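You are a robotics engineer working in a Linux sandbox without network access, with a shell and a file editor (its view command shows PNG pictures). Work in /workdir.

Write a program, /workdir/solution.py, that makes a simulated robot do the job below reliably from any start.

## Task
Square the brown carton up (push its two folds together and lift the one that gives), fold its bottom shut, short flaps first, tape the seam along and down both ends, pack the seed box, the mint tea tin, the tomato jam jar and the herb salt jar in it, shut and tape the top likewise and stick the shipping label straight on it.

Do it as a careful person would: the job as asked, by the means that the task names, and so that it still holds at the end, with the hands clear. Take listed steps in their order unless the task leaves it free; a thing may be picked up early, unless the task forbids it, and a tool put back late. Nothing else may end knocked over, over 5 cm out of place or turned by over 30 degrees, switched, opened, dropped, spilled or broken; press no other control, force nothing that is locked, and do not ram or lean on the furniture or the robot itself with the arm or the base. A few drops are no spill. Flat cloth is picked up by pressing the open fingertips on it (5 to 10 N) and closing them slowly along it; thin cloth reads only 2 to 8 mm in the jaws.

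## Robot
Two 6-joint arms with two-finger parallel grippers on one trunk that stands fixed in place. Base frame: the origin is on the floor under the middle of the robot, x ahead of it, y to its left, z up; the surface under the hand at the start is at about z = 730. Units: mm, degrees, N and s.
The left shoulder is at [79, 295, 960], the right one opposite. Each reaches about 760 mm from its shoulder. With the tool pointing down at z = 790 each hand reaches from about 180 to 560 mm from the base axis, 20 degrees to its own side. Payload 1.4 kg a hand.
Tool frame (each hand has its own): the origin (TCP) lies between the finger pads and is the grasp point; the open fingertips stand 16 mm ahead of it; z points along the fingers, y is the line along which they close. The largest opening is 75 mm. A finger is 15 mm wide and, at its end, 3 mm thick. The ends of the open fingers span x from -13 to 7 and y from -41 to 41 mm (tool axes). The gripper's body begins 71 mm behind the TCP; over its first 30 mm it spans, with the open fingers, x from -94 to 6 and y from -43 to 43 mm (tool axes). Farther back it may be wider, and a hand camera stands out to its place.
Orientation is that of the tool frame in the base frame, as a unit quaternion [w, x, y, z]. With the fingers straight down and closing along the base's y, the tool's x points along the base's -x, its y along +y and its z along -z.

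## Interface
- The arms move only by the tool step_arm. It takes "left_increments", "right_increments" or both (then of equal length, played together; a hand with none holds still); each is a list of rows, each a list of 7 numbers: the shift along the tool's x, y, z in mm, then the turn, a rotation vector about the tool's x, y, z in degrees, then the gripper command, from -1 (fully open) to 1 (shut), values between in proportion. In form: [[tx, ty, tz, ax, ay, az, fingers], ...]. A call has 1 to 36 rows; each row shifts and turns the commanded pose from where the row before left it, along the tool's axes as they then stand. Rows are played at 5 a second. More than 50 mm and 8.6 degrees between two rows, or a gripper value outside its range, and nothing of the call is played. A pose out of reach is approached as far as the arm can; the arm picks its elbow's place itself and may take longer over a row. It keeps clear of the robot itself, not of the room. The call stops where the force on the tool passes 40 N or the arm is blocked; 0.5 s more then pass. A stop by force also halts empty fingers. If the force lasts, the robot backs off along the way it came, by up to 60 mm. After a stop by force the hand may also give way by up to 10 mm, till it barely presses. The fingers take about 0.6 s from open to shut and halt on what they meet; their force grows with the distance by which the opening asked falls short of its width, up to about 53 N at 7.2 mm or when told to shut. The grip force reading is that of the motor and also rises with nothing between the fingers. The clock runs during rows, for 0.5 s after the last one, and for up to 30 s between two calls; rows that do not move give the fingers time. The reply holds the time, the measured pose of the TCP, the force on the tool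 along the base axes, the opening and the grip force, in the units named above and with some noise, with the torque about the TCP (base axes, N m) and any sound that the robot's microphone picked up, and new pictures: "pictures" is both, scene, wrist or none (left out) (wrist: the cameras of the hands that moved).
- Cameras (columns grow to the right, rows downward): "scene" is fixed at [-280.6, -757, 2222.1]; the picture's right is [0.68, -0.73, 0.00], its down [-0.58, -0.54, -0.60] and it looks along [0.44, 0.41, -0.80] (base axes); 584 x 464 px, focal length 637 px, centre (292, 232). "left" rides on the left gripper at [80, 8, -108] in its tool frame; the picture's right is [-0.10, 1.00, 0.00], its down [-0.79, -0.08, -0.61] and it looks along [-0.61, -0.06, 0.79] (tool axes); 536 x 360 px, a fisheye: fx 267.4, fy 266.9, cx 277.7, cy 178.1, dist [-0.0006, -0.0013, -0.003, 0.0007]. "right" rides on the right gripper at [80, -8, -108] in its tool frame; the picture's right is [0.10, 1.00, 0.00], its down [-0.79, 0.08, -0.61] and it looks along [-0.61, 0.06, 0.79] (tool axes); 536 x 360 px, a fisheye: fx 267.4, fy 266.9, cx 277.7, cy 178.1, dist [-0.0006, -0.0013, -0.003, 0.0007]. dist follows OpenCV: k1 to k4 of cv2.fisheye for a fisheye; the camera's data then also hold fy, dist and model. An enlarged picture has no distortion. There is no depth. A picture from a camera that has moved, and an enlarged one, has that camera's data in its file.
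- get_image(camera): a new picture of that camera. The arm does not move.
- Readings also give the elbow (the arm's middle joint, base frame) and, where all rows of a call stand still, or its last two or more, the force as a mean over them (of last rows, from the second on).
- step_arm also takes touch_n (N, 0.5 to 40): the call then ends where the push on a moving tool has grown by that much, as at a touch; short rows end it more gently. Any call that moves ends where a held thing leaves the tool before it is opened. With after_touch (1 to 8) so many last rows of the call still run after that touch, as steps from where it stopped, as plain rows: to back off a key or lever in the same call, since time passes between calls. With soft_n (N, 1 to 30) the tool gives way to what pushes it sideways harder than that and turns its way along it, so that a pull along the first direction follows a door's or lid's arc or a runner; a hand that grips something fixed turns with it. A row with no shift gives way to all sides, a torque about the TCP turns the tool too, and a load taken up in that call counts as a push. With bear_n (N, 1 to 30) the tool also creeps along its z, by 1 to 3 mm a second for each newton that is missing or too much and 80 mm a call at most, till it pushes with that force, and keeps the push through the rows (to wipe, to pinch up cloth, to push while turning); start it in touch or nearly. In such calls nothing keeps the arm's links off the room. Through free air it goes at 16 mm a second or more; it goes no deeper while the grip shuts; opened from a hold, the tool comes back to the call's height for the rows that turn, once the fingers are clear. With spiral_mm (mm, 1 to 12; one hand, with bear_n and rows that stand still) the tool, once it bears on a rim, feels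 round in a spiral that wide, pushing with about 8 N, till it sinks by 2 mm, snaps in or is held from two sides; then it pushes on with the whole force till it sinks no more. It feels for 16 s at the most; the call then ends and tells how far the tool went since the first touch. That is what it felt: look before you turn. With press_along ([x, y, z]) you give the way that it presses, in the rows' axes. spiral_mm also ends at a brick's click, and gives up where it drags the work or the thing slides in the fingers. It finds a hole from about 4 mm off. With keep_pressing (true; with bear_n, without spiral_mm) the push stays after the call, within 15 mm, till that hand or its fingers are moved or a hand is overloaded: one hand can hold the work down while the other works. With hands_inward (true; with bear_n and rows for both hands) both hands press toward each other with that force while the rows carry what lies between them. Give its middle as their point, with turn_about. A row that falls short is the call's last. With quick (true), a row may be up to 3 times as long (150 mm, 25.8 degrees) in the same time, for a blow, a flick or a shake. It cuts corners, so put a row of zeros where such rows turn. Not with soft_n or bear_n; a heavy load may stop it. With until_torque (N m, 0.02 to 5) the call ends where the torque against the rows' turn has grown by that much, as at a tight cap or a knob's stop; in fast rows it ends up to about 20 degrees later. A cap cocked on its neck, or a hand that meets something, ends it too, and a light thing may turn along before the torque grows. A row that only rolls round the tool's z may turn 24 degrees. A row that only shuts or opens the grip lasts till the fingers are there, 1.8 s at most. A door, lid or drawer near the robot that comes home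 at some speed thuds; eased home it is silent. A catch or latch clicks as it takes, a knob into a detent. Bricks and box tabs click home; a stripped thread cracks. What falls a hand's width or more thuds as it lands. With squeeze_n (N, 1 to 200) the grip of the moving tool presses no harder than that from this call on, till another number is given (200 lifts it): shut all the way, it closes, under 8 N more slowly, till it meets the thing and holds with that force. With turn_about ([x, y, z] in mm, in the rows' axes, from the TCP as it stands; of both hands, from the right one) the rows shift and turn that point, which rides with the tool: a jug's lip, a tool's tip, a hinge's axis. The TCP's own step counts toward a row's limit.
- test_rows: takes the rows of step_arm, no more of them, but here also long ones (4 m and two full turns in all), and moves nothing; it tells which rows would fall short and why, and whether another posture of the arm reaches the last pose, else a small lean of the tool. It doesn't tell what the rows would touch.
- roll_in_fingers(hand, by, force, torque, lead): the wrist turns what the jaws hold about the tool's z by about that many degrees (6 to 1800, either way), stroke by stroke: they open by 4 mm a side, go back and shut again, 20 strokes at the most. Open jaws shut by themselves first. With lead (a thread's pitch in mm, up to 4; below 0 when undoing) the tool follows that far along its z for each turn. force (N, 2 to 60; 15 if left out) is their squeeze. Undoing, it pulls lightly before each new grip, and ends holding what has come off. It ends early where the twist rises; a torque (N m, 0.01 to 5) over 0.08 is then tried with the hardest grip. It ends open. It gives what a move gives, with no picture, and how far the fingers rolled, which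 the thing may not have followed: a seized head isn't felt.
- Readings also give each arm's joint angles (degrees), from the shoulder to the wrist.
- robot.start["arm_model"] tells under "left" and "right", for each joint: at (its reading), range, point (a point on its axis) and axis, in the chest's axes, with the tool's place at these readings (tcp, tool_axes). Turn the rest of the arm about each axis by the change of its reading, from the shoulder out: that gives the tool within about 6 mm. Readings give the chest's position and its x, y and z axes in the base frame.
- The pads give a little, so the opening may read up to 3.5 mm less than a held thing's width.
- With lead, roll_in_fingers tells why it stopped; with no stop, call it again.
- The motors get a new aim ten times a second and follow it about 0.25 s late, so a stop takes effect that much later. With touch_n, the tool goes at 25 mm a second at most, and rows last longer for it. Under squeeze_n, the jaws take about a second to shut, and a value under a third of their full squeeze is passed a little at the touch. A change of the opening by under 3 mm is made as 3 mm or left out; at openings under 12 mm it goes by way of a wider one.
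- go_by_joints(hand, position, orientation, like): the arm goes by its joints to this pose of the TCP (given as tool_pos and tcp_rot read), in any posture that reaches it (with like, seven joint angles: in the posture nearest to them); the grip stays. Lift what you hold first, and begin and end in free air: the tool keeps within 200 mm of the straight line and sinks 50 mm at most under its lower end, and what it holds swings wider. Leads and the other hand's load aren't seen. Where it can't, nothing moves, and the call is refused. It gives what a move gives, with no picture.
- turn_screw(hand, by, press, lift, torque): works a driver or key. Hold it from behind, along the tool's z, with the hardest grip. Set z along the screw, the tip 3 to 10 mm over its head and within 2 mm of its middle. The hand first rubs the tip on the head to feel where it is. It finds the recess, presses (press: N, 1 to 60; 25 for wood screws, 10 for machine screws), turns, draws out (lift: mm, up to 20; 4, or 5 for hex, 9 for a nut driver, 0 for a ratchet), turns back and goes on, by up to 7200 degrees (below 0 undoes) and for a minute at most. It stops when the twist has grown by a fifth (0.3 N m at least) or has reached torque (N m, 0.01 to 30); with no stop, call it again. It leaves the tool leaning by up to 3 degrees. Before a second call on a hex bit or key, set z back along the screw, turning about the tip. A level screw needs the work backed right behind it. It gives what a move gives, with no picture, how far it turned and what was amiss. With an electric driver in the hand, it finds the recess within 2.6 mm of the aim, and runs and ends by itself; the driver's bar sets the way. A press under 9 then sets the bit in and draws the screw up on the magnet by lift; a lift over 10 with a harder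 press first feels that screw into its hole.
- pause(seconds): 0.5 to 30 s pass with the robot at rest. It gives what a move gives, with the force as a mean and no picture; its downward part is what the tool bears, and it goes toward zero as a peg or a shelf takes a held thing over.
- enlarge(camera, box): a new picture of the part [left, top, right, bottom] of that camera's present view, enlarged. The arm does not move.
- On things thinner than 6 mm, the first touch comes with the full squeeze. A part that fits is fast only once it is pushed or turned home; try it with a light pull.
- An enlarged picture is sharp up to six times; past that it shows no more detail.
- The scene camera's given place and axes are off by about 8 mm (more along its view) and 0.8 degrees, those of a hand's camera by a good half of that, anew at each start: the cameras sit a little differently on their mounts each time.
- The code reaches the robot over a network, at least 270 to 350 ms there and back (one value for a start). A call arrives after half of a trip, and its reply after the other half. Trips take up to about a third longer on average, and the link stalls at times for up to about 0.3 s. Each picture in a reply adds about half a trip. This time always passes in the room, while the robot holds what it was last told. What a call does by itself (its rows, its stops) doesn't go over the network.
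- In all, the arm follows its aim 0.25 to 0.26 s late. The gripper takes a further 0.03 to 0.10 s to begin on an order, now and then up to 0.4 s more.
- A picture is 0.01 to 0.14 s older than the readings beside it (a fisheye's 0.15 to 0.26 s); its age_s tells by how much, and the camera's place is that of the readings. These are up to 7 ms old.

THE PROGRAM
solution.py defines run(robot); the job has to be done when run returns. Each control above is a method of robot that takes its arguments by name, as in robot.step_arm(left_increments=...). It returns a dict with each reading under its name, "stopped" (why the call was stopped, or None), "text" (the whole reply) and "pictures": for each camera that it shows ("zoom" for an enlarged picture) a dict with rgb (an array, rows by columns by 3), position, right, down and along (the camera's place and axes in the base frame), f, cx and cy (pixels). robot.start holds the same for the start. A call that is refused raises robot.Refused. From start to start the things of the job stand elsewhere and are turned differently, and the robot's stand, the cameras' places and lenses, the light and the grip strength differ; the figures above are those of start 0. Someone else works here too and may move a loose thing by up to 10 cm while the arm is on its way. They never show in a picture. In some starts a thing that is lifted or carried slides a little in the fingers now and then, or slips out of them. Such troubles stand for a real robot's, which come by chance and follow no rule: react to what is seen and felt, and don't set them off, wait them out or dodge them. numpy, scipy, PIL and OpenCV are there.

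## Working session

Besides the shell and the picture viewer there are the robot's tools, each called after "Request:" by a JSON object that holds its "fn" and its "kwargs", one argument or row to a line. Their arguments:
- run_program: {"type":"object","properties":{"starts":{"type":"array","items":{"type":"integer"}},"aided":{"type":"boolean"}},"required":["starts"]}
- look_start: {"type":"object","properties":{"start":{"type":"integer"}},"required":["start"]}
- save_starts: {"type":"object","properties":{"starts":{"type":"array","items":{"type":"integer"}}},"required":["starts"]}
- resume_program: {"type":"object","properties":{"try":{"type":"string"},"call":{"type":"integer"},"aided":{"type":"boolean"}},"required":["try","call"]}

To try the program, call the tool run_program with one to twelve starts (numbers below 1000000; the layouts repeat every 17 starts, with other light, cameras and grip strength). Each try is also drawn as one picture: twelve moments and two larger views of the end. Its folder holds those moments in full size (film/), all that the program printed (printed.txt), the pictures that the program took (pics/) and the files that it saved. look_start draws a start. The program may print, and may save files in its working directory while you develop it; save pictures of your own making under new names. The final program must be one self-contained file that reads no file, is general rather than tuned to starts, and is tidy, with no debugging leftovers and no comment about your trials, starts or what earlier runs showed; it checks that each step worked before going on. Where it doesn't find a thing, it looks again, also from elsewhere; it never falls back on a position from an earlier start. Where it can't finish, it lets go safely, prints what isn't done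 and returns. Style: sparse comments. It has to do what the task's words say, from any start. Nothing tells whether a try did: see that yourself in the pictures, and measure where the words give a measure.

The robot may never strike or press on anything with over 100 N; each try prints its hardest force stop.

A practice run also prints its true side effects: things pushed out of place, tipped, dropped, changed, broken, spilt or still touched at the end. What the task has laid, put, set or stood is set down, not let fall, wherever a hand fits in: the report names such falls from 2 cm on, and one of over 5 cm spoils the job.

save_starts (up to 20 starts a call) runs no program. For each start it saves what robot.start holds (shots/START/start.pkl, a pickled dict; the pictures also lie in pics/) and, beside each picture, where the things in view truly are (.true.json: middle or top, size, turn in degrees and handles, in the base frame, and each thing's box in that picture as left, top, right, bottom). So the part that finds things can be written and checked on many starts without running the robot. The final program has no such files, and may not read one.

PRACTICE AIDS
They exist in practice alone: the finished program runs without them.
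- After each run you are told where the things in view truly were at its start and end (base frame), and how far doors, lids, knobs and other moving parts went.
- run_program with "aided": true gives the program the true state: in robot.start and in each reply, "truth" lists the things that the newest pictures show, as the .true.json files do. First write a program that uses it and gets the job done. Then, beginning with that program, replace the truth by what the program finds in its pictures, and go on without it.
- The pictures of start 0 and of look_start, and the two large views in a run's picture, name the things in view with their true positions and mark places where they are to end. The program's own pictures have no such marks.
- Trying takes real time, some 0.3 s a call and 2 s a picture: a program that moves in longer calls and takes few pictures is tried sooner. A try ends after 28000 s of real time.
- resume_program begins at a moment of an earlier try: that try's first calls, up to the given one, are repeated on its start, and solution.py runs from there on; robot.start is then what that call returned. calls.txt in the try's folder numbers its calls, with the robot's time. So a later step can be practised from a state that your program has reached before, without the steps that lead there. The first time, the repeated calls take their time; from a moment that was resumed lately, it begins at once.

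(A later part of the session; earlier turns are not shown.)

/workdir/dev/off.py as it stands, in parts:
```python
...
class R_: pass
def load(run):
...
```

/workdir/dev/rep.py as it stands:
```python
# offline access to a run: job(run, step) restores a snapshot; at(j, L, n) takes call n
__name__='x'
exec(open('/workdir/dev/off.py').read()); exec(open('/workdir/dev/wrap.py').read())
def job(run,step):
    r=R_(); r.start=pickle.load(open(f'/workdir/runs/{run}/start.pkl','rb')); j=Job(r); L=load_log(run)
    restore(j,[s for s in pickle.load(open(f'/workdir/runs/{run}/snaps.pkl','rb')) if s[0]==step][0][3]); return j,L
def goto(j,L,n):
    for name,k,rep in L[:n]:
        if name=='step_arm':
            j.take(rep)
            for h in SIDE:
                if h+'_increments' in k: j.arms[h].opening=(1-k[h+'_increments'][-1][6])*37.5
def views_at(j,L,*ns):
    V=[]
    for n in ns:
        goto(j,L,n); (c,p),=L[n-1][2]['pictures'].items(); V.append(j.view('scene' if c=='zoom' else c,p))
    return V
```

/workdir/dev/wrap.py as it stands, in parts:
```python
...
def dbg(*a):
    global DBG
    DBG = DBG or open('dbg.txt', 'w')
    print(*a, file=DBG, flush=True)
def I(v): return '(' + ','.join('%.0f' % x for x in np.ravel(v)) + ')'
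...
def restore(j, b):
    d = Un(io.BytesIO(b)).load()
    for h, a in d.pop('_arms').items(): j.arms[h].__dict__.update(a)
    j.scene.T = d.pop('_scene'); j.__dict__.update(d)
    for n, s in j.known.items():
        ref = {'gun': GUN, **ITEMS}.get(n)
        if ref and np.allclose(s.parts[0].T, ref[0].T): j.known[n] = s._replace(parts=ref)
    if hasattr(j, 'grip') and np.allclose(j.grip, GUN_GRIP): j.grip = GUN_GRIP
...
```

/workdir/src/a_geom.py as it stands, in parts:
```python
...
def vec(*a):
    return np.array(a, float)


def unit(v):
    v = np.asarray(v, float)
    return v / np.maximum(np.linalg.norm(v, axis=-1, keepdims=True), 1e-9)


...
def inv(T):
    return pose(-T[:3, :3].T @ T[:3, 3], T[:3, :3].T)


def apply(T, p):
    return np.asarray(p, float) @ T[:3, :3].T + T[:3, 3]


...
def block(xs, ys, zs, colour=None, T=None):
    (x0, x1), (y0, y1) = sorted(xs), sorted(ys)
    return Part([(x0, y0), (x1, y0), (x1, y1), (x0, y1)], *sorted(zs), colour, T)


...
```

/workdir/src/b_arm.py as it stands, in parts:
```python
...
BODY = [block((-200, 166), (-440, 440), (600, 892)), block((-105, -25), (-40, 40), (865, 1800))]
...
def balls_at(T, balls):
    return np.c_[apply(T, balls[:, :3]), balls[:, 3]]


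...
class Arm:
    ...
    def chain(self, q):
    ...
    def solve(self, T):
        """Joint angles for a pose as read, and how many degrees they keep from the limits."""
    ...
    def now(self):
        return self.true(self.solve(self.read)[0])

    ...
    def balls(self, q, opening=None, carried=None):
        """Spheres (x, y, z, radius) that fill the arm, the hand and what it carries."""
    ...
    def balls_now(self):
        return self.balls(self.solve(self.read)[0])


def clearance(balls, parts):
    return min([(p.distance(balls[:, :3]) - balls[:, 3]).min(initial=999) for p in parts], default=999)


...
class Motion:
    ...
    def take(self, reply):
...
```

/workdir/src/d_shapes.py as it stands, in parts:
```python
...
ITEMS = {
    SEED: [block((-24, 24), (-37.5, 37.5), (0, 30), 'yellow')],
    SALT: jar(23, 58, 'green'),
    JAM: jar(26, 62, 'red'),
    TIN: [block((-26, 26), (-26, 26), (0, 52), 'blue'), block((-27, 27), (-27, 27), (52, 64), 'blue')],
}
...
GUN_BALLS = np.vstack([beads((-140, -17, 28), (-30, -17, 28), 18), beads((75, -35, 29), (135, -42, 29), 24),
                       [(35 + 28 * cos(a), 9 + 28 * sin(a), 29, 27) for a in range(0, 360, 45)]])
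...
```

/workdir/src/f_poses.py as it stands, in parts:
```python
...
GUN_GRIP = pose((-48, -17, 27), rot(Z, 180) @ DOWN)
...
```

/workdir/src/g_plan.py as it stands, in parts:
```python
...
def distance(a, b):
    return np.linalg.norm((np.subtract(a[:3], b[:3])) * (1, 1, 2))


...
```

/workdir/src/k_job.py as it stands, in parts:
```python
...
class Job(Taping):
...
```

```bash
cd /workdir && cat > /tmp/a4.py <<'E'
exec(open('/workdir/dev/rep.py').read())
for run,step,ns in (('067_start20',6,(311,312)),('067_start30',6,(239,240,242,243,252))):
    j,L=job(run,step)
    for n in ns:
        j.take(L[n-1][2]); a=j.right; q=a.solve(a.read)[0]; b=a.balls(q,0 if '30' in run else 74)
        d=np.min([p.distance(b[:,:3]) for p in BODY],0)-b[:,3]; k=np.argsort(d)[:3]
        print(run,n,[(I(b[i]),round(d[i])) for i in k], 'left base', round(clearance(b,[block((20,100),(260,340),(880,1000))])))
for run,step,ns in (('067_start19',4,range(180,191)),('067_start22',4,range(155,166)),('067_start17',4,range(162,170))):
    j,L=job(run,step)
    for n in ns:
        j.take(L[n-1][2]); j.right.opening=22; j.left.opening=0; j.right.carried=balls_at(inv(GUN_GRIP),GUN_BALLS)
        A,B=j.left.balls_now(),j.right.balls_now()
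        D=np.linalg.norm(A[:,None,:3]-B[None,:,:3],axis=2)-A[:,3:]-B[:,3]; i,k=np.unravel_index(D.argmin(),D.shape)
        print(run[-2:],n,round(D.min()),i,len(A),I(A[i]),k,len(B),I(B[k]),I(L[n-1][2]['left_force']),I(L[n-1][2]['right_force']),[l[-12:] for l in L[n-1][2]['text'].splitlines() if 'leant' in l])
E
python3 /tmp/a4.py; grep -n "def corner_pin" -A5 src/f_poses.py;  grep -n "^PINNING\|^ROLLING" -A2 src/f_poses.py; grep -n "def roller_at" -A5 src/f_poses.py; for s in 17 18 19 20 21 22 24 26 27 30 31; do echo $s $(grep -h "option left (" runs/067_start$s/dbg.txt | cut -c12-); done
```

```text
067_start20 311 [('(180,230,843,4)', 10), ('(183,225,851,6)', 11), ('(187,218,863,8)', 13)] left base 80
067_start20 312 [('(187,243,786,4)', 17), ('(189,237,794,6)', 17), ('(193,229,805,8)', 19)] left base 88
067_start30 239 [('(153,211,867,16)', -29), ('(160,230,888,16)', -20), ('(159,238,868,11)', -18)] left base 39
067_start30 240 [('(153,211,868,16)', -29), ('(160,230,889,16)', -19), ('(159,238,869,11)', -18)] left base 39
067_start30 242 [('(154,210,868,16)', -28), ('(161,229,889,16)', -19), ('(160,238,869,11)', -17)] left base 39
067_start30 243 [('(155,208,872,16)', -27), ('(160,235,874,11)', -17), ('(162,226,894,16)', -14)] left base 39
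067_start30 252 [('(176,207,894,16)', -6), ('(187,199,890,16)', 5), ('(189,232,893,11)', 12)] left base 60
19 180 107 45 90 (493,-69,913,4) 101 110 (512,-201,932,24) (1,0,14) (1,-0,2) []
19 181 30 44 90 (486,-69,913,4) 101 110 (436,-90,933,24) (1,-0,13) (1,-0,4) []
19 182 31 12 90 (344,170,1143,38) 90 110 (313,91,1125,18) (0,-0,13) (-1,-3,1) []
19 183 29 12 90 (344,170,1143,38) 90 110 (310,95,1125,18) (-0,-1,13) (0,-4,1) []
19 184 27 12 90 (344,170,1143,38) 90 110 (311,97,1125,18) (-1,-2,12) (-0,-6,1) ['g, up to 4 N']
19 185 26 12 90 (345,170,1143,38) 90 110 (310,98,1125,18) (1,-2,11) (-0,-9,0) ['g, up to 7 N']
19 186 25 12 90 (345,170,1143,38) 90 110 (310,100,1126,18) (0,-2,10) (-0,-12,0) ['g, up to 9 N']
19 187 24 12 90 (344,170,1144,38) 90 110 (309,101,1126,18) (-4,-1,10) (-1,-14,1) [', up to 11 N']
19 188 23 12 90 (345,171,1143,38) 90 110 (309,102,1126,18) (-3,-1,10) (1,-15,0) [', up to 14 N']
19 189 22 12 90 (345,171,1144,38) 90 110 (309,104,1127,18) (-4,-0,11) (1,-15,-1) [', up to 19 N']
19 190 22 12 90 (345,171,1144,38) 90 110 (309,105,1125,18) (-1,1,11) (2,-15,-5) [', up to 20 N']
22 155 109 45 90 (489,-68,912,4) 101 110 (510,-202,934,24) (-5,2,12) (2,0,2) []
22 156 35 44 90 (482,-68,912,4) 101 110 (430,-93,935,24) (-2,-0,12) (1,-1,3) []
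22 157 37 10 90 (320,178,1151,45) 90 110 (299,83,1129,18) (-3,2,13) (-1,-2,2) []
22 158 34 10 90 (320,178,1151,45) 90 110 (297,86,1128,18) (-2,-0,13) (-3,-7,-1) ['g, up to 5 N']
22 159 32 10 90 (320,178,1151,45) 90 110 (298,89,1129,18) (-2,-1,11) (-2,-9,0) ['g, up to 7 N']
22 160 31 10 90 (320,178,1151,45) 90 110 (297,90,1129,18) (-2,-1,11) (-1,-10,0) [', up to 10 N']
22 161 31 10 90 (320,179,1151,45) 90 110 (296,91,1129,18) (-2,-1,11) (1,-12,-2) [', up to 12 N']
22 162 29 10 90 (320,179,1151,45) 90 110 (297,93,1129,18) (-2,-1,11) (2,-13,1) [', up to 14 N']
22 163 28 10 90 (320,179,1151,45) 90 110 (297,94,1129,18) (-2,-1,10) (1,-14,-0) [', up to 16 N']
22 164 26 10 90 (320,180,1152,45) 90 110 (296,96,1129,18) (-3,0,10) (1,-16,-1) [', up to 19 N']
22 165 27 10 90 (320,180,1151,45) 90 110 (297,96,1128,18) (-2,0,11) (2,-16,-6) [', up to 20 N']
17 162 50 30 90 (367,-110,1189,15) 74 110 (357,-191,1192,16) (-0,-0,-2) (1,-0,4) []
17 163 106 45 90 (411,-42,958,4) 100 110 (438,-173,952,24) (-0,1,2) (2,-1,4) []
17 164 105 45 90 (410,-44,917,4) 101 110 (439,-173,932,24) (0,0,1) (1,-0,4) []
17 165 106 45 90 (409,-44,912,4) 101 110 (438,-174,932,24) (-1,1,15) (2,-0,4) []
17 166 29 44 90 (402,-43,912,4) 101 110 (357,-70,934,24) (-1,2,14) (1,-3,4) []
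17 167 33 6 90 (220,198,1161,45) 90 110 (221,108,1127,18) (-1,1,15) (0,-3,1) []
17 168 28 6 90 (220,198,1161,45) 90 110 (216,113,1127,18) (-1,2,14) (-0,-1,-4) []
17 169 36 6 90 (221,198,1160,45) 90 110 (213,118,1103,18) (2,-0,15) (-3,5,-6) []
110:def corner_pin(C, z, way, force=0):
111-    return touch(C, (56, 75, CARD + z), pointing(*way, -90), TIP, (0, 0, -force))
112-
113-
114-GUN_GRIP = pose((-48, -17, 27), rot(Z, 180) @ DOWN)
115-
155:ROLLING = Reach('right', lambda C, _: [roller_at(C, *k) for k in ((130, -58, 39, (-5, -1)), (135, 12, 39, (0, -4)), (160, -40, 54), (-170, -40, 120),
156-                                                               (-130, -55, 120, (6, 0)), (-100, 12, 85, (0, -9)))], (0,), 22, balls_at(inv(GUN_GRIP), GUN_BALLS))
157:PINNING = Reach('left', lambda C, way: [corner_pin(C, 2, way, 14), corner_pin(C, 40, way)], ((-140, 54), (-130, 56), (-137, 60), (-125, 58)), beside=ROLLING)
158-SEATING = Reach('left', lambda C, o: [label_pinch(label_seat(C, o[0]), o[1], *k) for k in ((18, 90), (0, 2), (-45, 30))] + [label_press(label_seat(C, o[0]), x, 0, 8) for x in (-45, 45)],
159-                list(itertools.product((-1, 1), (63, 68, 58))), 10)
117:def roller_at(C, y, z, slope, force=(0, 0), grip=GUN_GRIP):
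118-    """The gun in the plane of the seam, its roller's middle at y and z over the top; at slope 90 it points down."""
119-    G = C @ pose((0, y, CARD + z), rot(X, slope - 90) @ axes(-X, -Z)) @ pose(-ROLLER)
120-    return Aim(G @ grip, C[:3, :3] @ (0, *force), apply(inv(grip), ROLLER))
121-
122-
17 (-137, 60) (-130, 56) (-1, 63)
18 (0, 30) (-130, 56) (-130, 56) (-1, 63)
19 (0, 30) (-125, 58) (-125, 58) (-1, 63)
20 (0, 20) (-130, 56) (-140, 54) (-1, 63)
21 (0, 30) (-130, 56) (-130, 56) (-1, 63)
22 (-130, 56) (-130, 56) (-1, 63)
24 (0, 30) (-137, 60) (-130, 56) (-1, 63)
26 (-137, 60)
27 (0, 30) (-130, 56) (-130, 56) (-1, 63)
30 (-25, 20) (0, 20) (-137, 60)
31 (0, 30) (-130, 56) (-140, 54) (-130, 56) (-1, 63)
```

```bash
cd /workdir && grep -h "^  18[3-9] t\|^  19[0-4] t" runs/067_start19/dbg.txt | cut -c1-120; grep -h "^  15[7-9] t\|^  16[0-9] t" runs/067_start22/dbg.txt | cut -c1-120; ls runs/067_start22/film; python3 - <<'E'
import cv2,numpy as np
a=cv2.imread('/workdir/runs/067_start19/film/06_596s.png'); print(a.shape)
cv2.imwrite('/tmp/v.png',cv2.resize(a,None,fx=1.6,fy=1.6,interpolation=cv2.INTER_CUBIC))
E
```

```text
  183 t577 lay_tape:2005<attempt:1578<tape:2029 R(364,44,1068) f(-0,-4,2) w22 
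  184 t579 lay_tape:2005<attempt:1578<tape:2029 R(363,45,1068) f(-0,-7,1) w22 
  185 t581 lay_tape:2005<attempt:1578<tape:2029 R(361,45,1068) f(-1,-9,1) w22 
  186 t582 lay_tape:2005<attempt:1578<tape:2029 R(360,46,1068) f(-1,-12,-1) w22 
  187 t584 lay_tape:2005<attempt:1578<tape:2029 R(358,46,1068) f(-0,-14,1) w22 
  188 t586 lay_tape:2005<attempt:1578<tape:2029 R(357,47,1069) f(0,-15,0) w22 
  189 t587 lay_tape:2005<attempt:1578<tape:2029 R(355,49,1067) f(1,-15,-1) w22 
  190 t589 lay_tape:2005<attempt:1578<tape:2029 R(352,53,1060) f(2,-17,-6) w22 
  191 t592 lay_tape:2008<attempt:1578<tape:2029 R(357,56,1041) f(-4,8,-5) w22 heard: rip
  192 t596 lay_tape:2011<attempt:1578<tape:2029 R(357,57,996) f(-4,4,-2) w22 heard: rip
  193 t599 lay_tape:2016<attempt:1578<tape:2029 R(379,25,1028) f(-4,7,-4) w22 heard: snap
  194 t603 lay_tape:2019<attempt:1578<tape:2029 R(398,-6,1148) f(-1,-0,-5) w22 
  157 t546 lay_tape:2005<attempt:1578<tape:2029 R(355,36,1071) f(-0,-2,0) w22 heard: rip
  158 t548 lay_tape:2005<attempt:1578<tape:2029 R(353,38,1070) f(-2,-7,0) w22 
  159 t550 lay_tape:2005<attempt:1578<tape:2029 R(352,39,1071) f(-2,-9,0) w22 
  160 t551 lay_tape:2005<attempt:1578<tape:2029 R(350,39,1071) f(-0,-10,0) w22 
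  161 t553 lay_tape:2005<attempt:1578<tape:2029 R(348,39,1071) f(0,-12,-2) w22 
  162 t555 lay_tape:2005<attempt:1578<tape:2029 R(347,40,1071) f(1,-13,0) w22 
  163 t556 lay_tape:2005<attempt:1578<tape:2029 R(346,40,1070) f(2,-15,-0) w22 
  164 t558 lay_tape:2005<attempt:1578<tape:2029 R(344,42,1069) f(2,-16,-1) w22 
  165 t560 lay_tape:2005<attempt:1578<tape:2029 R(340,45,1063) f(2,-16,-5) w22 
  166 t563 lay_tape:2008<attempt:1578<tape:2029 R(347,47,1043) f(-3,7,-5) w22 heard: rip
  167 t566 lay_tape:2011<attempt:1578<tape:2029 R(346,48,996) f(-4,5,-2) w22 heard: rip
  168 t570 lay_tape:2016<attempt:1578<tape:2029 R(370,17,1027) f(-4,5,-4) w22 heard: snap
  169 t574 lay_tape:2019<attempt:1578<tape:2029 R(389,-10,1148) f(0,1,-6) w22 
00_0s.png
01_46s.png
02_85s.png
03_155s.png
04_241s.png
05_342s.png
06_492s.png
07_689s.png
08_952s.png
09_1116s.png
10_1310s.png
11_1529s.png
(400, 640, 3)
```

View /tmp/v.png

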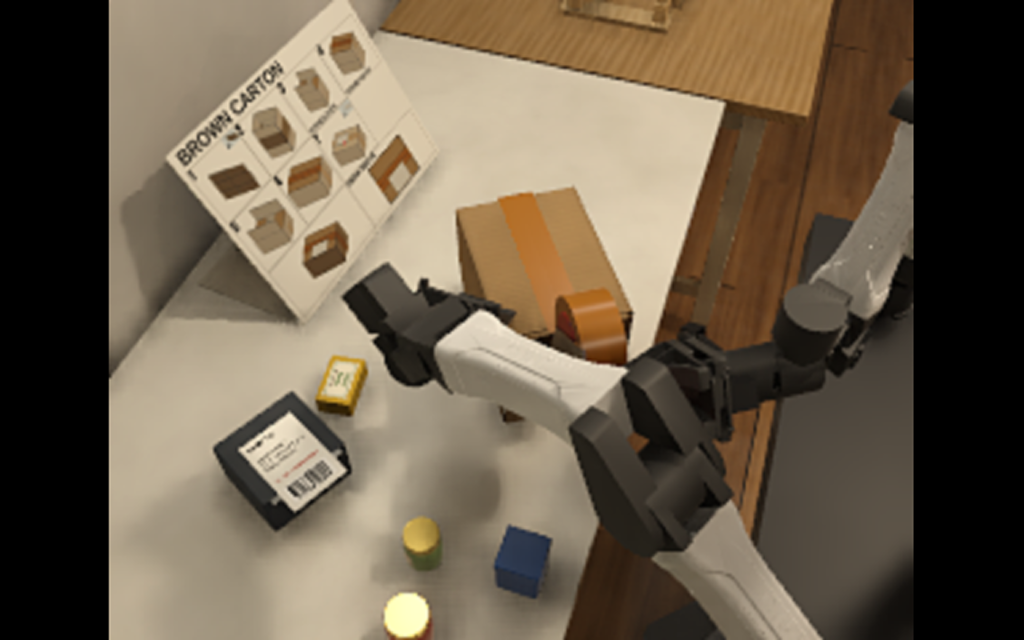

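```bash
cd /workdir && cat > /tmp/a5.py <<'E'
exec(open('/workdir/dev/rep.py').read())
import re
for s in (17,18,19,20,21,22,24,26,27,30,31):
    run=f'067_start{s}'
    r=R_(); r.start=pickle.load(open(f'/workdir/runs/{run}/start.pkl','rb')); j=Job(r); L=pickle.load(open(f'/workdir/runs/{run}/log.pkl','rb'))[1]
    restore(j,[x for x in pickle.load(open(f'/workdir/runs/{run}/snaps.pkl','rb')) if x[0]==4][0][3])
    ls=open(f'/workdir/runs/{run}/dbg.txt').read().splitlines()
    groups=[];box=None
    for l in ls:
        if l.startswith('BOX'): box=l.split()[1]
        if 'lay_tape:2005' in l:
            n=int(l.split()[0])
            if groups and groups[-1][1][-1]==n-1: groups[-1][1].append(n)
            else: groups.append((box,[n]))
    for box,ns in groups:
        best=None
        for n in ns:
            rep=L[n-1][2]; j.take({**rep,'pictures':{}}); a=j.left
            q=a.solve(a.read)[0]; J=a.chain(q+a.joint_error)[1]; p=[apply(a.base_error,x) for x,_ in J]
            ax=unit(p[3]-p[2]); side=J[2][1]; up=np.cross(ax,side)
            e=apply(j.right.now()@inv(GUN_GRIP),vec(-145,-17,28))-p[2]
            c=vec(e@ax,e@side,e@up); lean='leant' in rep['text']
            d=np.hypot(c[1],c[2])
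            if best is None or d<best[0] or lean: best=(d,c,lean,n)
            if lean: break
        print(s,box[:16],'d%.0f'%best[0],I(best[1]),best[2],len(ns))
E
python3 /tmp/a5.py
```

```text
17 (410,-137,38,91, d101 (38,-99,-17) False 2
17 (471,-137,39,91, d96 (65,-87,-43) False 4
18 (427,-133,37,89, d93 (53,-91,-19) False 3
18 (428,-136,34,90, d103 (62,-88,-54) False 3
19 (486,-165,35,90, d83 (77,-79,27) True 9
19 (517,-118,40,90, d84 (73,-80,-27) False 3
20 (397,-116,37,91, d94 (59,-90,-28) False 2
20 (427,-106,38,91, d101 (24,-81,-60) False 2
21 (411,-130,37,91, d97 (63,-95,-19) False 2
21 (438,-120,37,92, d104 (70,-87,-57) False 3
22 (485,-163,37,91, d97 (59,-91,33) True 9
22 (499,-87,42,89,4 d90 (55,-78,-46) False 3
24 (427,-152,38,90, d106 (42,-106,1) False 2
24 (457,-105,38,90, d95 (64,-81,-48) False 3
26 (486,-136,42,91, d104 (44,-104,5) False 3
27 (352,-209,27,90, d93 (64,-93,-6) False 1
27 (428,-169,33,89, d93 (67,-81,-46) False 3
30 (411,-148,38,91, d105 (41,-104,-12) False 2
31 (411,-134,38,91, d105 (72,-102,-23) False 1
31 (429,-130,42,91, d116 (47,-114,-19) False 1
31 (454,-127,37,89, d101 (70,-87,-50) False 1
```

```bash
cd /workdir
sed -n '1,/def vacant/p' src/e_look.py; sed -n '1,/^def fit/p' src/c_vision.py
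```

```text
# ---------------------------------------------------------------- looking

# A thing's shape as it rests, its place (x, y, yaw) and how sure that is.
Seen = namedtuple('Seen', 'parts place score')
NOTHING = Seen(None, None, 0)


def around(place, radius, step=12):
    offsets = np.arange(-radius, radius + 1, step)
    return grid(place[0] + offsets, place[1] + offsets)


def facing(views, parts):
    return [v for v in views if v.sees(corners_of(parts)).any()]


def examine(parts, place, views, slack=(20, 20, 25)):
    """Fit a loose thing near the place."""
    views = facing(views, at(parts)(place))
    if not views:
        return NOTHING
    found = fit(at(parts), place, views, slack, (18, 8, 4), 6)
    colours = filled(parts, views, vec(*found.values[:2], TABLE)[None], found.values[2])[0]
    return Seen(parts, found.values, np.sqrt(found.quality * colours) * min(found.points / 25, 1))


def find_label(views, spots):
    best = NOTHING
    top = [block((-20, 55), (-36, 36), (74, 75), 'white')] + [block(*sides, (74, 75), 'dark') for sides in (((-20, 80), (42, 54)), ((-20, 80), (-54, -42)), ((62, 80), (-50, 50)))]
    for place in likely_places(top, views, spots, range(-90, 91, 15), 5, 15):
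        found = fit(at(LABEL), place, facing(views, at(LABEL)(place)) or views, (15, 15, 12), (18, 8, 3), 6, 'dark')
        best = max(best, Seen(LABEL + FEEDER, found.values, found.quality * min(found.points / 40, 1)), key=lambda s: s.score)
    return best


class Looking(Motion):
    def __init__(self, robot):
        super().__init__(robot)
        self.dice, self.known, self.blank = np.random.default_rng(0), {}, {}
        self.correction, self.edge = pose(), 130
        pictures = robot.start['pictures']
        for h, arm in self.arms.items():
            arm.mount = arm.camera = inv(arm.read) @ View(pictures[h]).T
            self.blank[h] = View(pictures[h], arm, arm.balls_now())
        self.scene = View(pictures['scene'])

    def view(self, camera, picture=None):
        picture = picture or self.robot.get_image(camera=camera)['pictures'][camera]
        return View(picture, self.arms.get(camera), np.vstack([arm.balls_now() for arm in self.arms.values()]), self.correction if camera == 'scene' else pose())

    def overview(self, points):
        """The scene camera's view of the points, enlarged."""
        size = vec(*self.scene.rgb.shape[1::-1])
        pixels = self.scene.project(points).clip(0, size)
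        half = size * np.clip((np.ptp(pixels, axis=0) / size).max() / 2 + 0.05, 0.12, 0.5)
        middle = ((pixels.min(0) + pixels.max(0)) / 2).clip(half, size - half)
        if half[0] > 0.42 * size[0]:
            return self.view('scene')
        return self.view('scene', self.robot.enlarge(camera='scene', box=np.r_[middle - half, middle + half].astype(int).tolist())['pictures']['zoom'])

    def glance(self, points, hands=SIDE):
        """Pictures of the points from where the cameras are now."""
        views = [self.overview(points)]
        for h in hands:
            blank = self.blank[h]
            blank.T = self.arms[h].now() @ self.arms[h].camera
            if blank.sees(points).mean() > 0.2:
                views.append(self.view(h))
        return views

    def park(self, *hands, clear_of=None):
        """Take the hands back, if possible out of the scene camera's sight of the given points."""
        for h in hands:
            arm = self.arms[h]
            here = arm.solve(arm.cmd)[0]

            def cost(q):
                if clear_of is None:
                    return abs(q[0] + 12) if abs(here - q).max() > 3 else -1
                balls, rays = arm.balls(q), unit(clear_of - self.scene.T[:3, 3])
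                miss = np.linalg.norm(np.cross(balls[:, None, :3] - self.scene.T[:3, 3], rays), axis=2) - balls[:, 3:]
                return (miss.min(0) < 15).mean() + abs(q[0] + 12) / 700

            q = min((vec(turn, -12, 100, 75, 90, 0) for turn in (-12, -35, -60, -85, -110)), key=cost)
            if abs(here - q).max() > 3:
                self.travel(h, arm.true(q), hold=2 * (clear_of is not None))

    def viewpoints(self, hand, points, distance):
        """Free postures from which the hand's camera sees some of the points, and which it sees."""
        arm, blank, middle = self.arms[hand], self.blank[hand], points.mean(0)
        parts, other = self.obstacles(), self.arms[OTHER[hand]].balls_now()
        bearing = np.degrees(np.arctan2(*(middle - arm.base[:3, 3])[1::-1]))
        found = []
        for _ in range(1500):
            turn, tilt, roll, u, v, away = self.dice.uniform((-75, -15, -115, -0.5, -0.5, distance[0]), (75, 65, 115, 0.5, 0.1, distance[1]))
            T = pose(R=pointing(bearing + turn, tilt, roll))
            ray = (T @ arm.mount)[:3, :3] @ unit((u, v, 1))
            T = shifted(T, middle - ray * away - (T @ arm.mount)[:3, 3])
            q, margin = arm.joints_for(T)
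            if ray[2] < -0.5 and margin > 6 and self.room(hand, q, parts, other) > 35:
                blank.T = T @ arm.mount
                sees = blank.sees(points) > 0.9
                for part in parts:
                    sees &= (part.distance(points) < 0) | ~part.blocks(blank.T[:3, 3], points)
                found.append((q, sees))
                if len(found) == 120:
                    break
        return found

    def look(self, hand, points, count=1, distance=(240, 380), variety=0.15):
        """Pictures of the points from several sides."""
        arm, options = self.arms[hand], self.viewpoints(hand, points, distance)
        here, chosen, wanted = arm.solve(arm.cmd)[0], [], np.ones(len(points))

        def worth(option):
            q, sees = option
            new = min([np.linalg.norm(q - c) for c in chosen], default=0)
            return (sees * wanted).sum() / wanted.sum() + variety * new / 100 - 0.1 * np.linalg.norm(q - here) / 100 * (not chosen)

        for _ in range(min(count, len(options))):
            q, sees = max(options, key=worth)
            options = [o for o in options if o[0] is not q]
            chosen.append(q)
            wanted *= np.where(sees, 0.6, 1)
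        views = []
        while chosen:
            here = chosen.pop(int(np.argmin([abs(q - here).max() for q in chosen])))
            self.travel(hand, arm.true(here), hold=2)
            views.append(self.view(hand))
        return views

    def note(self, name, seen):
        self.known[name], self.things[name] = seen, at(seen.parts)(seen.place)
        return frame(*seen.place)

    def vacant(self, spots, name, room=10):
# ---------------------------------------------------------------- pictures

# Hue (degrees), saturation and brightness, once the table is made white.
COLOURS = {
    'plain': ((-180, 180), (0, 0.24), (0.33, 9)),
    'card': ((14, 44), (0.27, 1), (0.1, 9)),
    'yellow': ((36, 70), (0.3, 1), (0.2, 9)),
    'gold': ((32, 70), (0.25, 1), (0.12, 9)),
    'red': ((-25, 14), (0.4, 1), (0.1, 9)),
    'green': ((58, 150), (0.25, 1), (0.1, 9)),
    'blue': ((-170, -110), (0.3, 1), (0.08, 9)),
    'tape': ((14, 42), (0.6, 1), (0.15, 9)),
    'dark': ((-180, 180), (0, 0.6), (0, 0.48)),
    'white': ((-180, 180), (0, 0.24), (0.62, 9)),
}


class View:
    """One picture with its camera; a hand's camera follows the calibration of its arm."""

    def __init__(self, picture, arm=None, robot_balls=(), correction=pose()):
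        self.T = correction @ pose(picture['position'], axes(np.asarray(picture['along']), np.asarray(picture['right'])))
        self.f, self.centre = vec(picture['f'], picture.get('fy', picture['f'])), vec(picture['cx'], picture['cy']) - 0.5
        self.lens = np.r_[picture['dist'][::-1], 1] if picture.get('model') == 'fisheye' else None
        self.arm, self.rgb = arm, np.asarray(picture['rgb'])
        if arm:
            self.q = arm.solve(self.T @ inv(arm.mount))[0]
            self.sag = arm.sag(self.q)
            self.follow()
        self.seen = self.unhidden(robot_balls)
        self.balance()

    def follow(self):
        self.T = self.arm.true(self.q, self.sag) @ self.arm.camera

    def project(self, points):
        q = apply(inv(self.T), points)
        if self.lens is None:
            return q[..., :2] / np.maximum(q[..., 2:], 1e-3) * self.f + self.centre
        r = np.maximum(np.linalg.norm(q[..., :2], axis=-1, keepdims=True), 1e-9)
        angle = np.minimum(np.arctan2(r, q[..., 2:]), 1.6)
        return q[..., :2] / r * angle * np.polyval(self.lens, angle ** 2) * self.f + self.centre

    def on_level(self, pixels, z):
        m = (pixels - self.centre) / self.f
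        r = angle = np.maximum(np.linalg.norm(m, axis=-1, keepdims=True), 1e-9)
        if self.lens is None:
            angle = np.arctan(r)
        else:
            for _ in range(3):
                angle = r / np.polyval(self.lens, angle ** 2)
        ray = np.concatenate([m / r * np.sin(angle), np.cos(angle)], -1) @ self.T[:3, :3].T
        return self.T[:3, 3] + ray * (z - self.T[2, 3]) / np.minimum(ray[..., 2:], -1e-3)

    def unhidden(self, balls):
        height, width = self.rgb.shape[:2]
        seen = np.full((height, width), 255, np.uint8)
        if self.lens is not None:
            v, u = np.mgrid[:height, :width]
            seen[(np.hypot(u - self.centre[0], v - self.centre[1]) > self.f[0] * 0.98)] = 0
        for ball in balls:
            away = np.linalg.norm(ball[:3] - self.T[:3, 3])
            if away > 2 * ball[3] and (ball[:3] - self.T[:3, 3]) @ self.T[:3, 2] > 0.1 * away:
                radius = self.f[0] * np.arcsin(ball[3] / away) * 1.15 + 3
                cv2.circle(seen, self.project(ball[:3]).astype(int).tolist(), int(radius), 0, -1)
        if self.lens is None:
            for part in BODY:
                corners = part.corners()
                corners[:, 2] = corners[:, 2].clip(800, self.T[2, 3] - 300)
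                cv2.fillConvexPoly(seen, cv2.convexHull(self.project(corners).clip(-2e4, 2e4).astype(np.int32)), 0)
        return seen

    def balance(self):
        v, u = np.mgrid[:self.rgb.shape[0]:4, :self.rgb.shape[1]:4]
        spot, colour = self.on_level(np.stack([u, v], -1), TABLE), self.rgb[::4, ::4]
        table = (abs(spot[..., 0] - 550) < 350) & (abs(spot[..., 1] + 150) < 550) & (self.seen[::4, ::4] > 0)
        colour = colour[table] if table.sum() > 200 else colour.reshape(-1, 3)
        least = colour.min(1)
        white = np.median(colour[least >= 0.85 * np.percentile(least, 97)], 0)
        image = cv2.GaussianBlur(self.rgb.astype(np.float32), (0, 0), 0.6) / np.maximum(white, 1).astype(np.float32)
        hsv = cv2.cvtColor(image, cv2.COLOR_RGB2HSV)
        hsv[..., 0] = wrap(hsv[..., 0])
        self.image = cv2.convertScaleAbs(image, alpha=200)
        self.maps = {name: cv2.inRange(hsv, *map(tuple, np.transpose(limits).astype(float))) & self.seen for name, limits in COLOURS.items()}

    def map(self, colours):
        """Where the picture has one of the named colours."""
        return reduce(np.maximum, (self.maps[name] for name in colours.split()))

    @staticmethod
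    def sample(image, pixels):
        flat = pixels.reshape(-1, 2).astype(np.float32)
        padded = np.resize(flat, (len(flat) // 1000 + 1, 1000, 2))
        values = cv2.remap(image, padded, None, cv2.INTER_LINEAR).reshape(-1, *image.shape[2:])
        return values[:len(flat)].reshape(*pixels.shape[:-1], *image.shape[2:]) / np.float32(255)

    def sees(self, points, image=None):
        values = self.sample(self.seen if image is None else image, self.project(points))
        if self.arm is None:
            return values
        eye = self.T[:3, 3]
        ray = points - eye
        past_body = eye[0] + ray[..., 0] * ((eye[2] - 880) / np.maximum(-ray[..., 2], 1)).clip(0, 1) > 158
        return values * past_body * (np.linalg.norm(ray, axis=-1) < 620)

    def shows(self, colour, points):
        return self.sees(points, self.map(colour)), self.sees(points)


def share(views, colour, points):
    """For each point, the share of the views that see it in which it has the colour; nan if none does."""
    hits, seen = np.sum([v.shows(colour, points) for v in views], 0)
    return np.where(seen > 0.5, hits / np.maximum(seen, 0.5), np.nan)


def contour(parts, view, step):
    """Points on the outline of the parts as the view sees it: part index, point in that part, outward direction."""
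    eye, found = view.T[:3, 3], []
    for index, part in enumerate(parts):
        normals, offsets = part.planes
        facing, n = normals @ eye > offsets, len(part.outline)
        low, high = (np.c_[part.outline, np.full(n, z)] for z in (part.z0, part.z1))
        local_eye, middle = apply(inv(part.T), eye), (low + high).mean(0) / 2
        for i in range(n):
            j = (i + 1) % n
            for a, b, neighbour in ((low[i], low[j], n), (high[i], high[j], n + 1), (low[j], high[j], j)):
                length = np.linalg.norm(b - a)
                if facing[i] != facing[neighbour] and length > 4:
                    out = unit(np.cross(b - a, a - local_eye))
                    out = part.T[:3, :3] @ out * np.sign(out @ (a - middle))
                    count = int(length / step) + 1
                    found += [(index, *(a + (b - a) * (k + 0.5) / count), *out) for k in range(count)]
    found = np.array(found).reshape(-1, 7)
    index, local, out = found[:, 0].astype(int), found[:, 1:4], found[:, 4:]
    points = points_on(parts, index, local)
    beside = points + out * np.linalg.norm(points - eye, axis=1, keepdims=True) * 3 / view.f[0]
    keep = view.sees(beside) * view.sees(2 * points - beside) > 0.9
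    for part, ray in itertools.product(parts, (beside - eye, points + 0.2 * out - eye)):
        keep &= ~part.blocks(eye, eye + 4 * ray)
    return index[keep], local[keep], out[keep]


def points_on(parts, index, local):
    T = np.array([p.T for p in parts])[index]
    return np.einsum('nij,nj->ni', T[:, :3, :3], local) + T[:, :3, 3]


class Edges:
    """Where a view shows the outline of the parts, sought up to so many mm to either side."""

    def __init__(self, parts, view, reach, step, around='plain'):
        self.view = view
        index, local, out = contour(parts, view, step)
        points = points_on(parts, index, local)
        pixels = view.project(points)
        along = view.project(points + np.cross(out, unit(points - view.T[:3, 3]))) - pixels
        normal = unit(along[:, ::-1] * (-1, 1))
        scale = ((view.project(points + out) - pixels) * normal).sum(1)
        normal, scale = normal * np.sign(scale)[:, None], abs(scale)
        limit = np.maximum(reach * scale, 3)
        s = np.arange(-int(limit.max(initial=3)) - 4, int(limit.max(initial=3)) + 4.1, 0.5)
        line = pixels[:, None] + s[:, None] * normal[:, None]
        inside, colours = np.zeros(line.shape[:2]), np.array([parts[i].colour for i in index])
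        for colour in set(colours):
            inside[colours == colour] = view.sample(view.map(colour), line[colours == colour])
        outside = view.sample(view.map(around), line)
        window = lambda a, shifts: sum(a[:, 8 + k:len(s) - 8 + k] for k in shifts) / len(shifts)
        score = window(inside, range(-6, -1)) * window(outside, range(2, 7)) * (abs(s[8:-8]) <= limit[:, None])
        good = score.max(1, initial=0) > 0.6
        at = s[8:-8][(np.where(score > 0.6, score - 0.3 * abs(s[8:-8]) / limit[:, None], -9)).argmax(1)]
        for _ in range(2):
            across = view.sample(view.image, pixels[:, None] + (at[:, None] + np.arange(-3.5, 3.6, 0.5))[..., None] * normal[:, None])
            inner, outer = across[:, :3].mean(1, keepdims=True), across[:, -3:].mean(1, keepdims=True)
            mix = ((across[:, 3:-3] - outer) * (inner - outer)).sum(2) / np.maximum(((inner - outer) ** 2).sum(2), 1e-4)
            at = at + mix.clip(0, 1).sum(1) * 0.5 - 2.25
        beyond = len(s) // 2 + 5
        self.tried = (good | (inside[:, beyond] + outside[:, beyond] > 0.5)).sum()
        self.index, self.local, self.normal, self.scale = index[good], local[good], normal[good], scale[good]
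        self.pixels = (pixels + at[:, None] * normal)[good]

    def errors(self, parts):
        return ((self.view.project(points_on(parts, self.index, self.local)) - self.pixels) * self.normal).sum(1)


Fit = namedtuple('Fit', 'values quality points doubt')


def fit(shape, guess, views, slack, reach=(25, 12, 5), step=10, around='plain', start=None):
```

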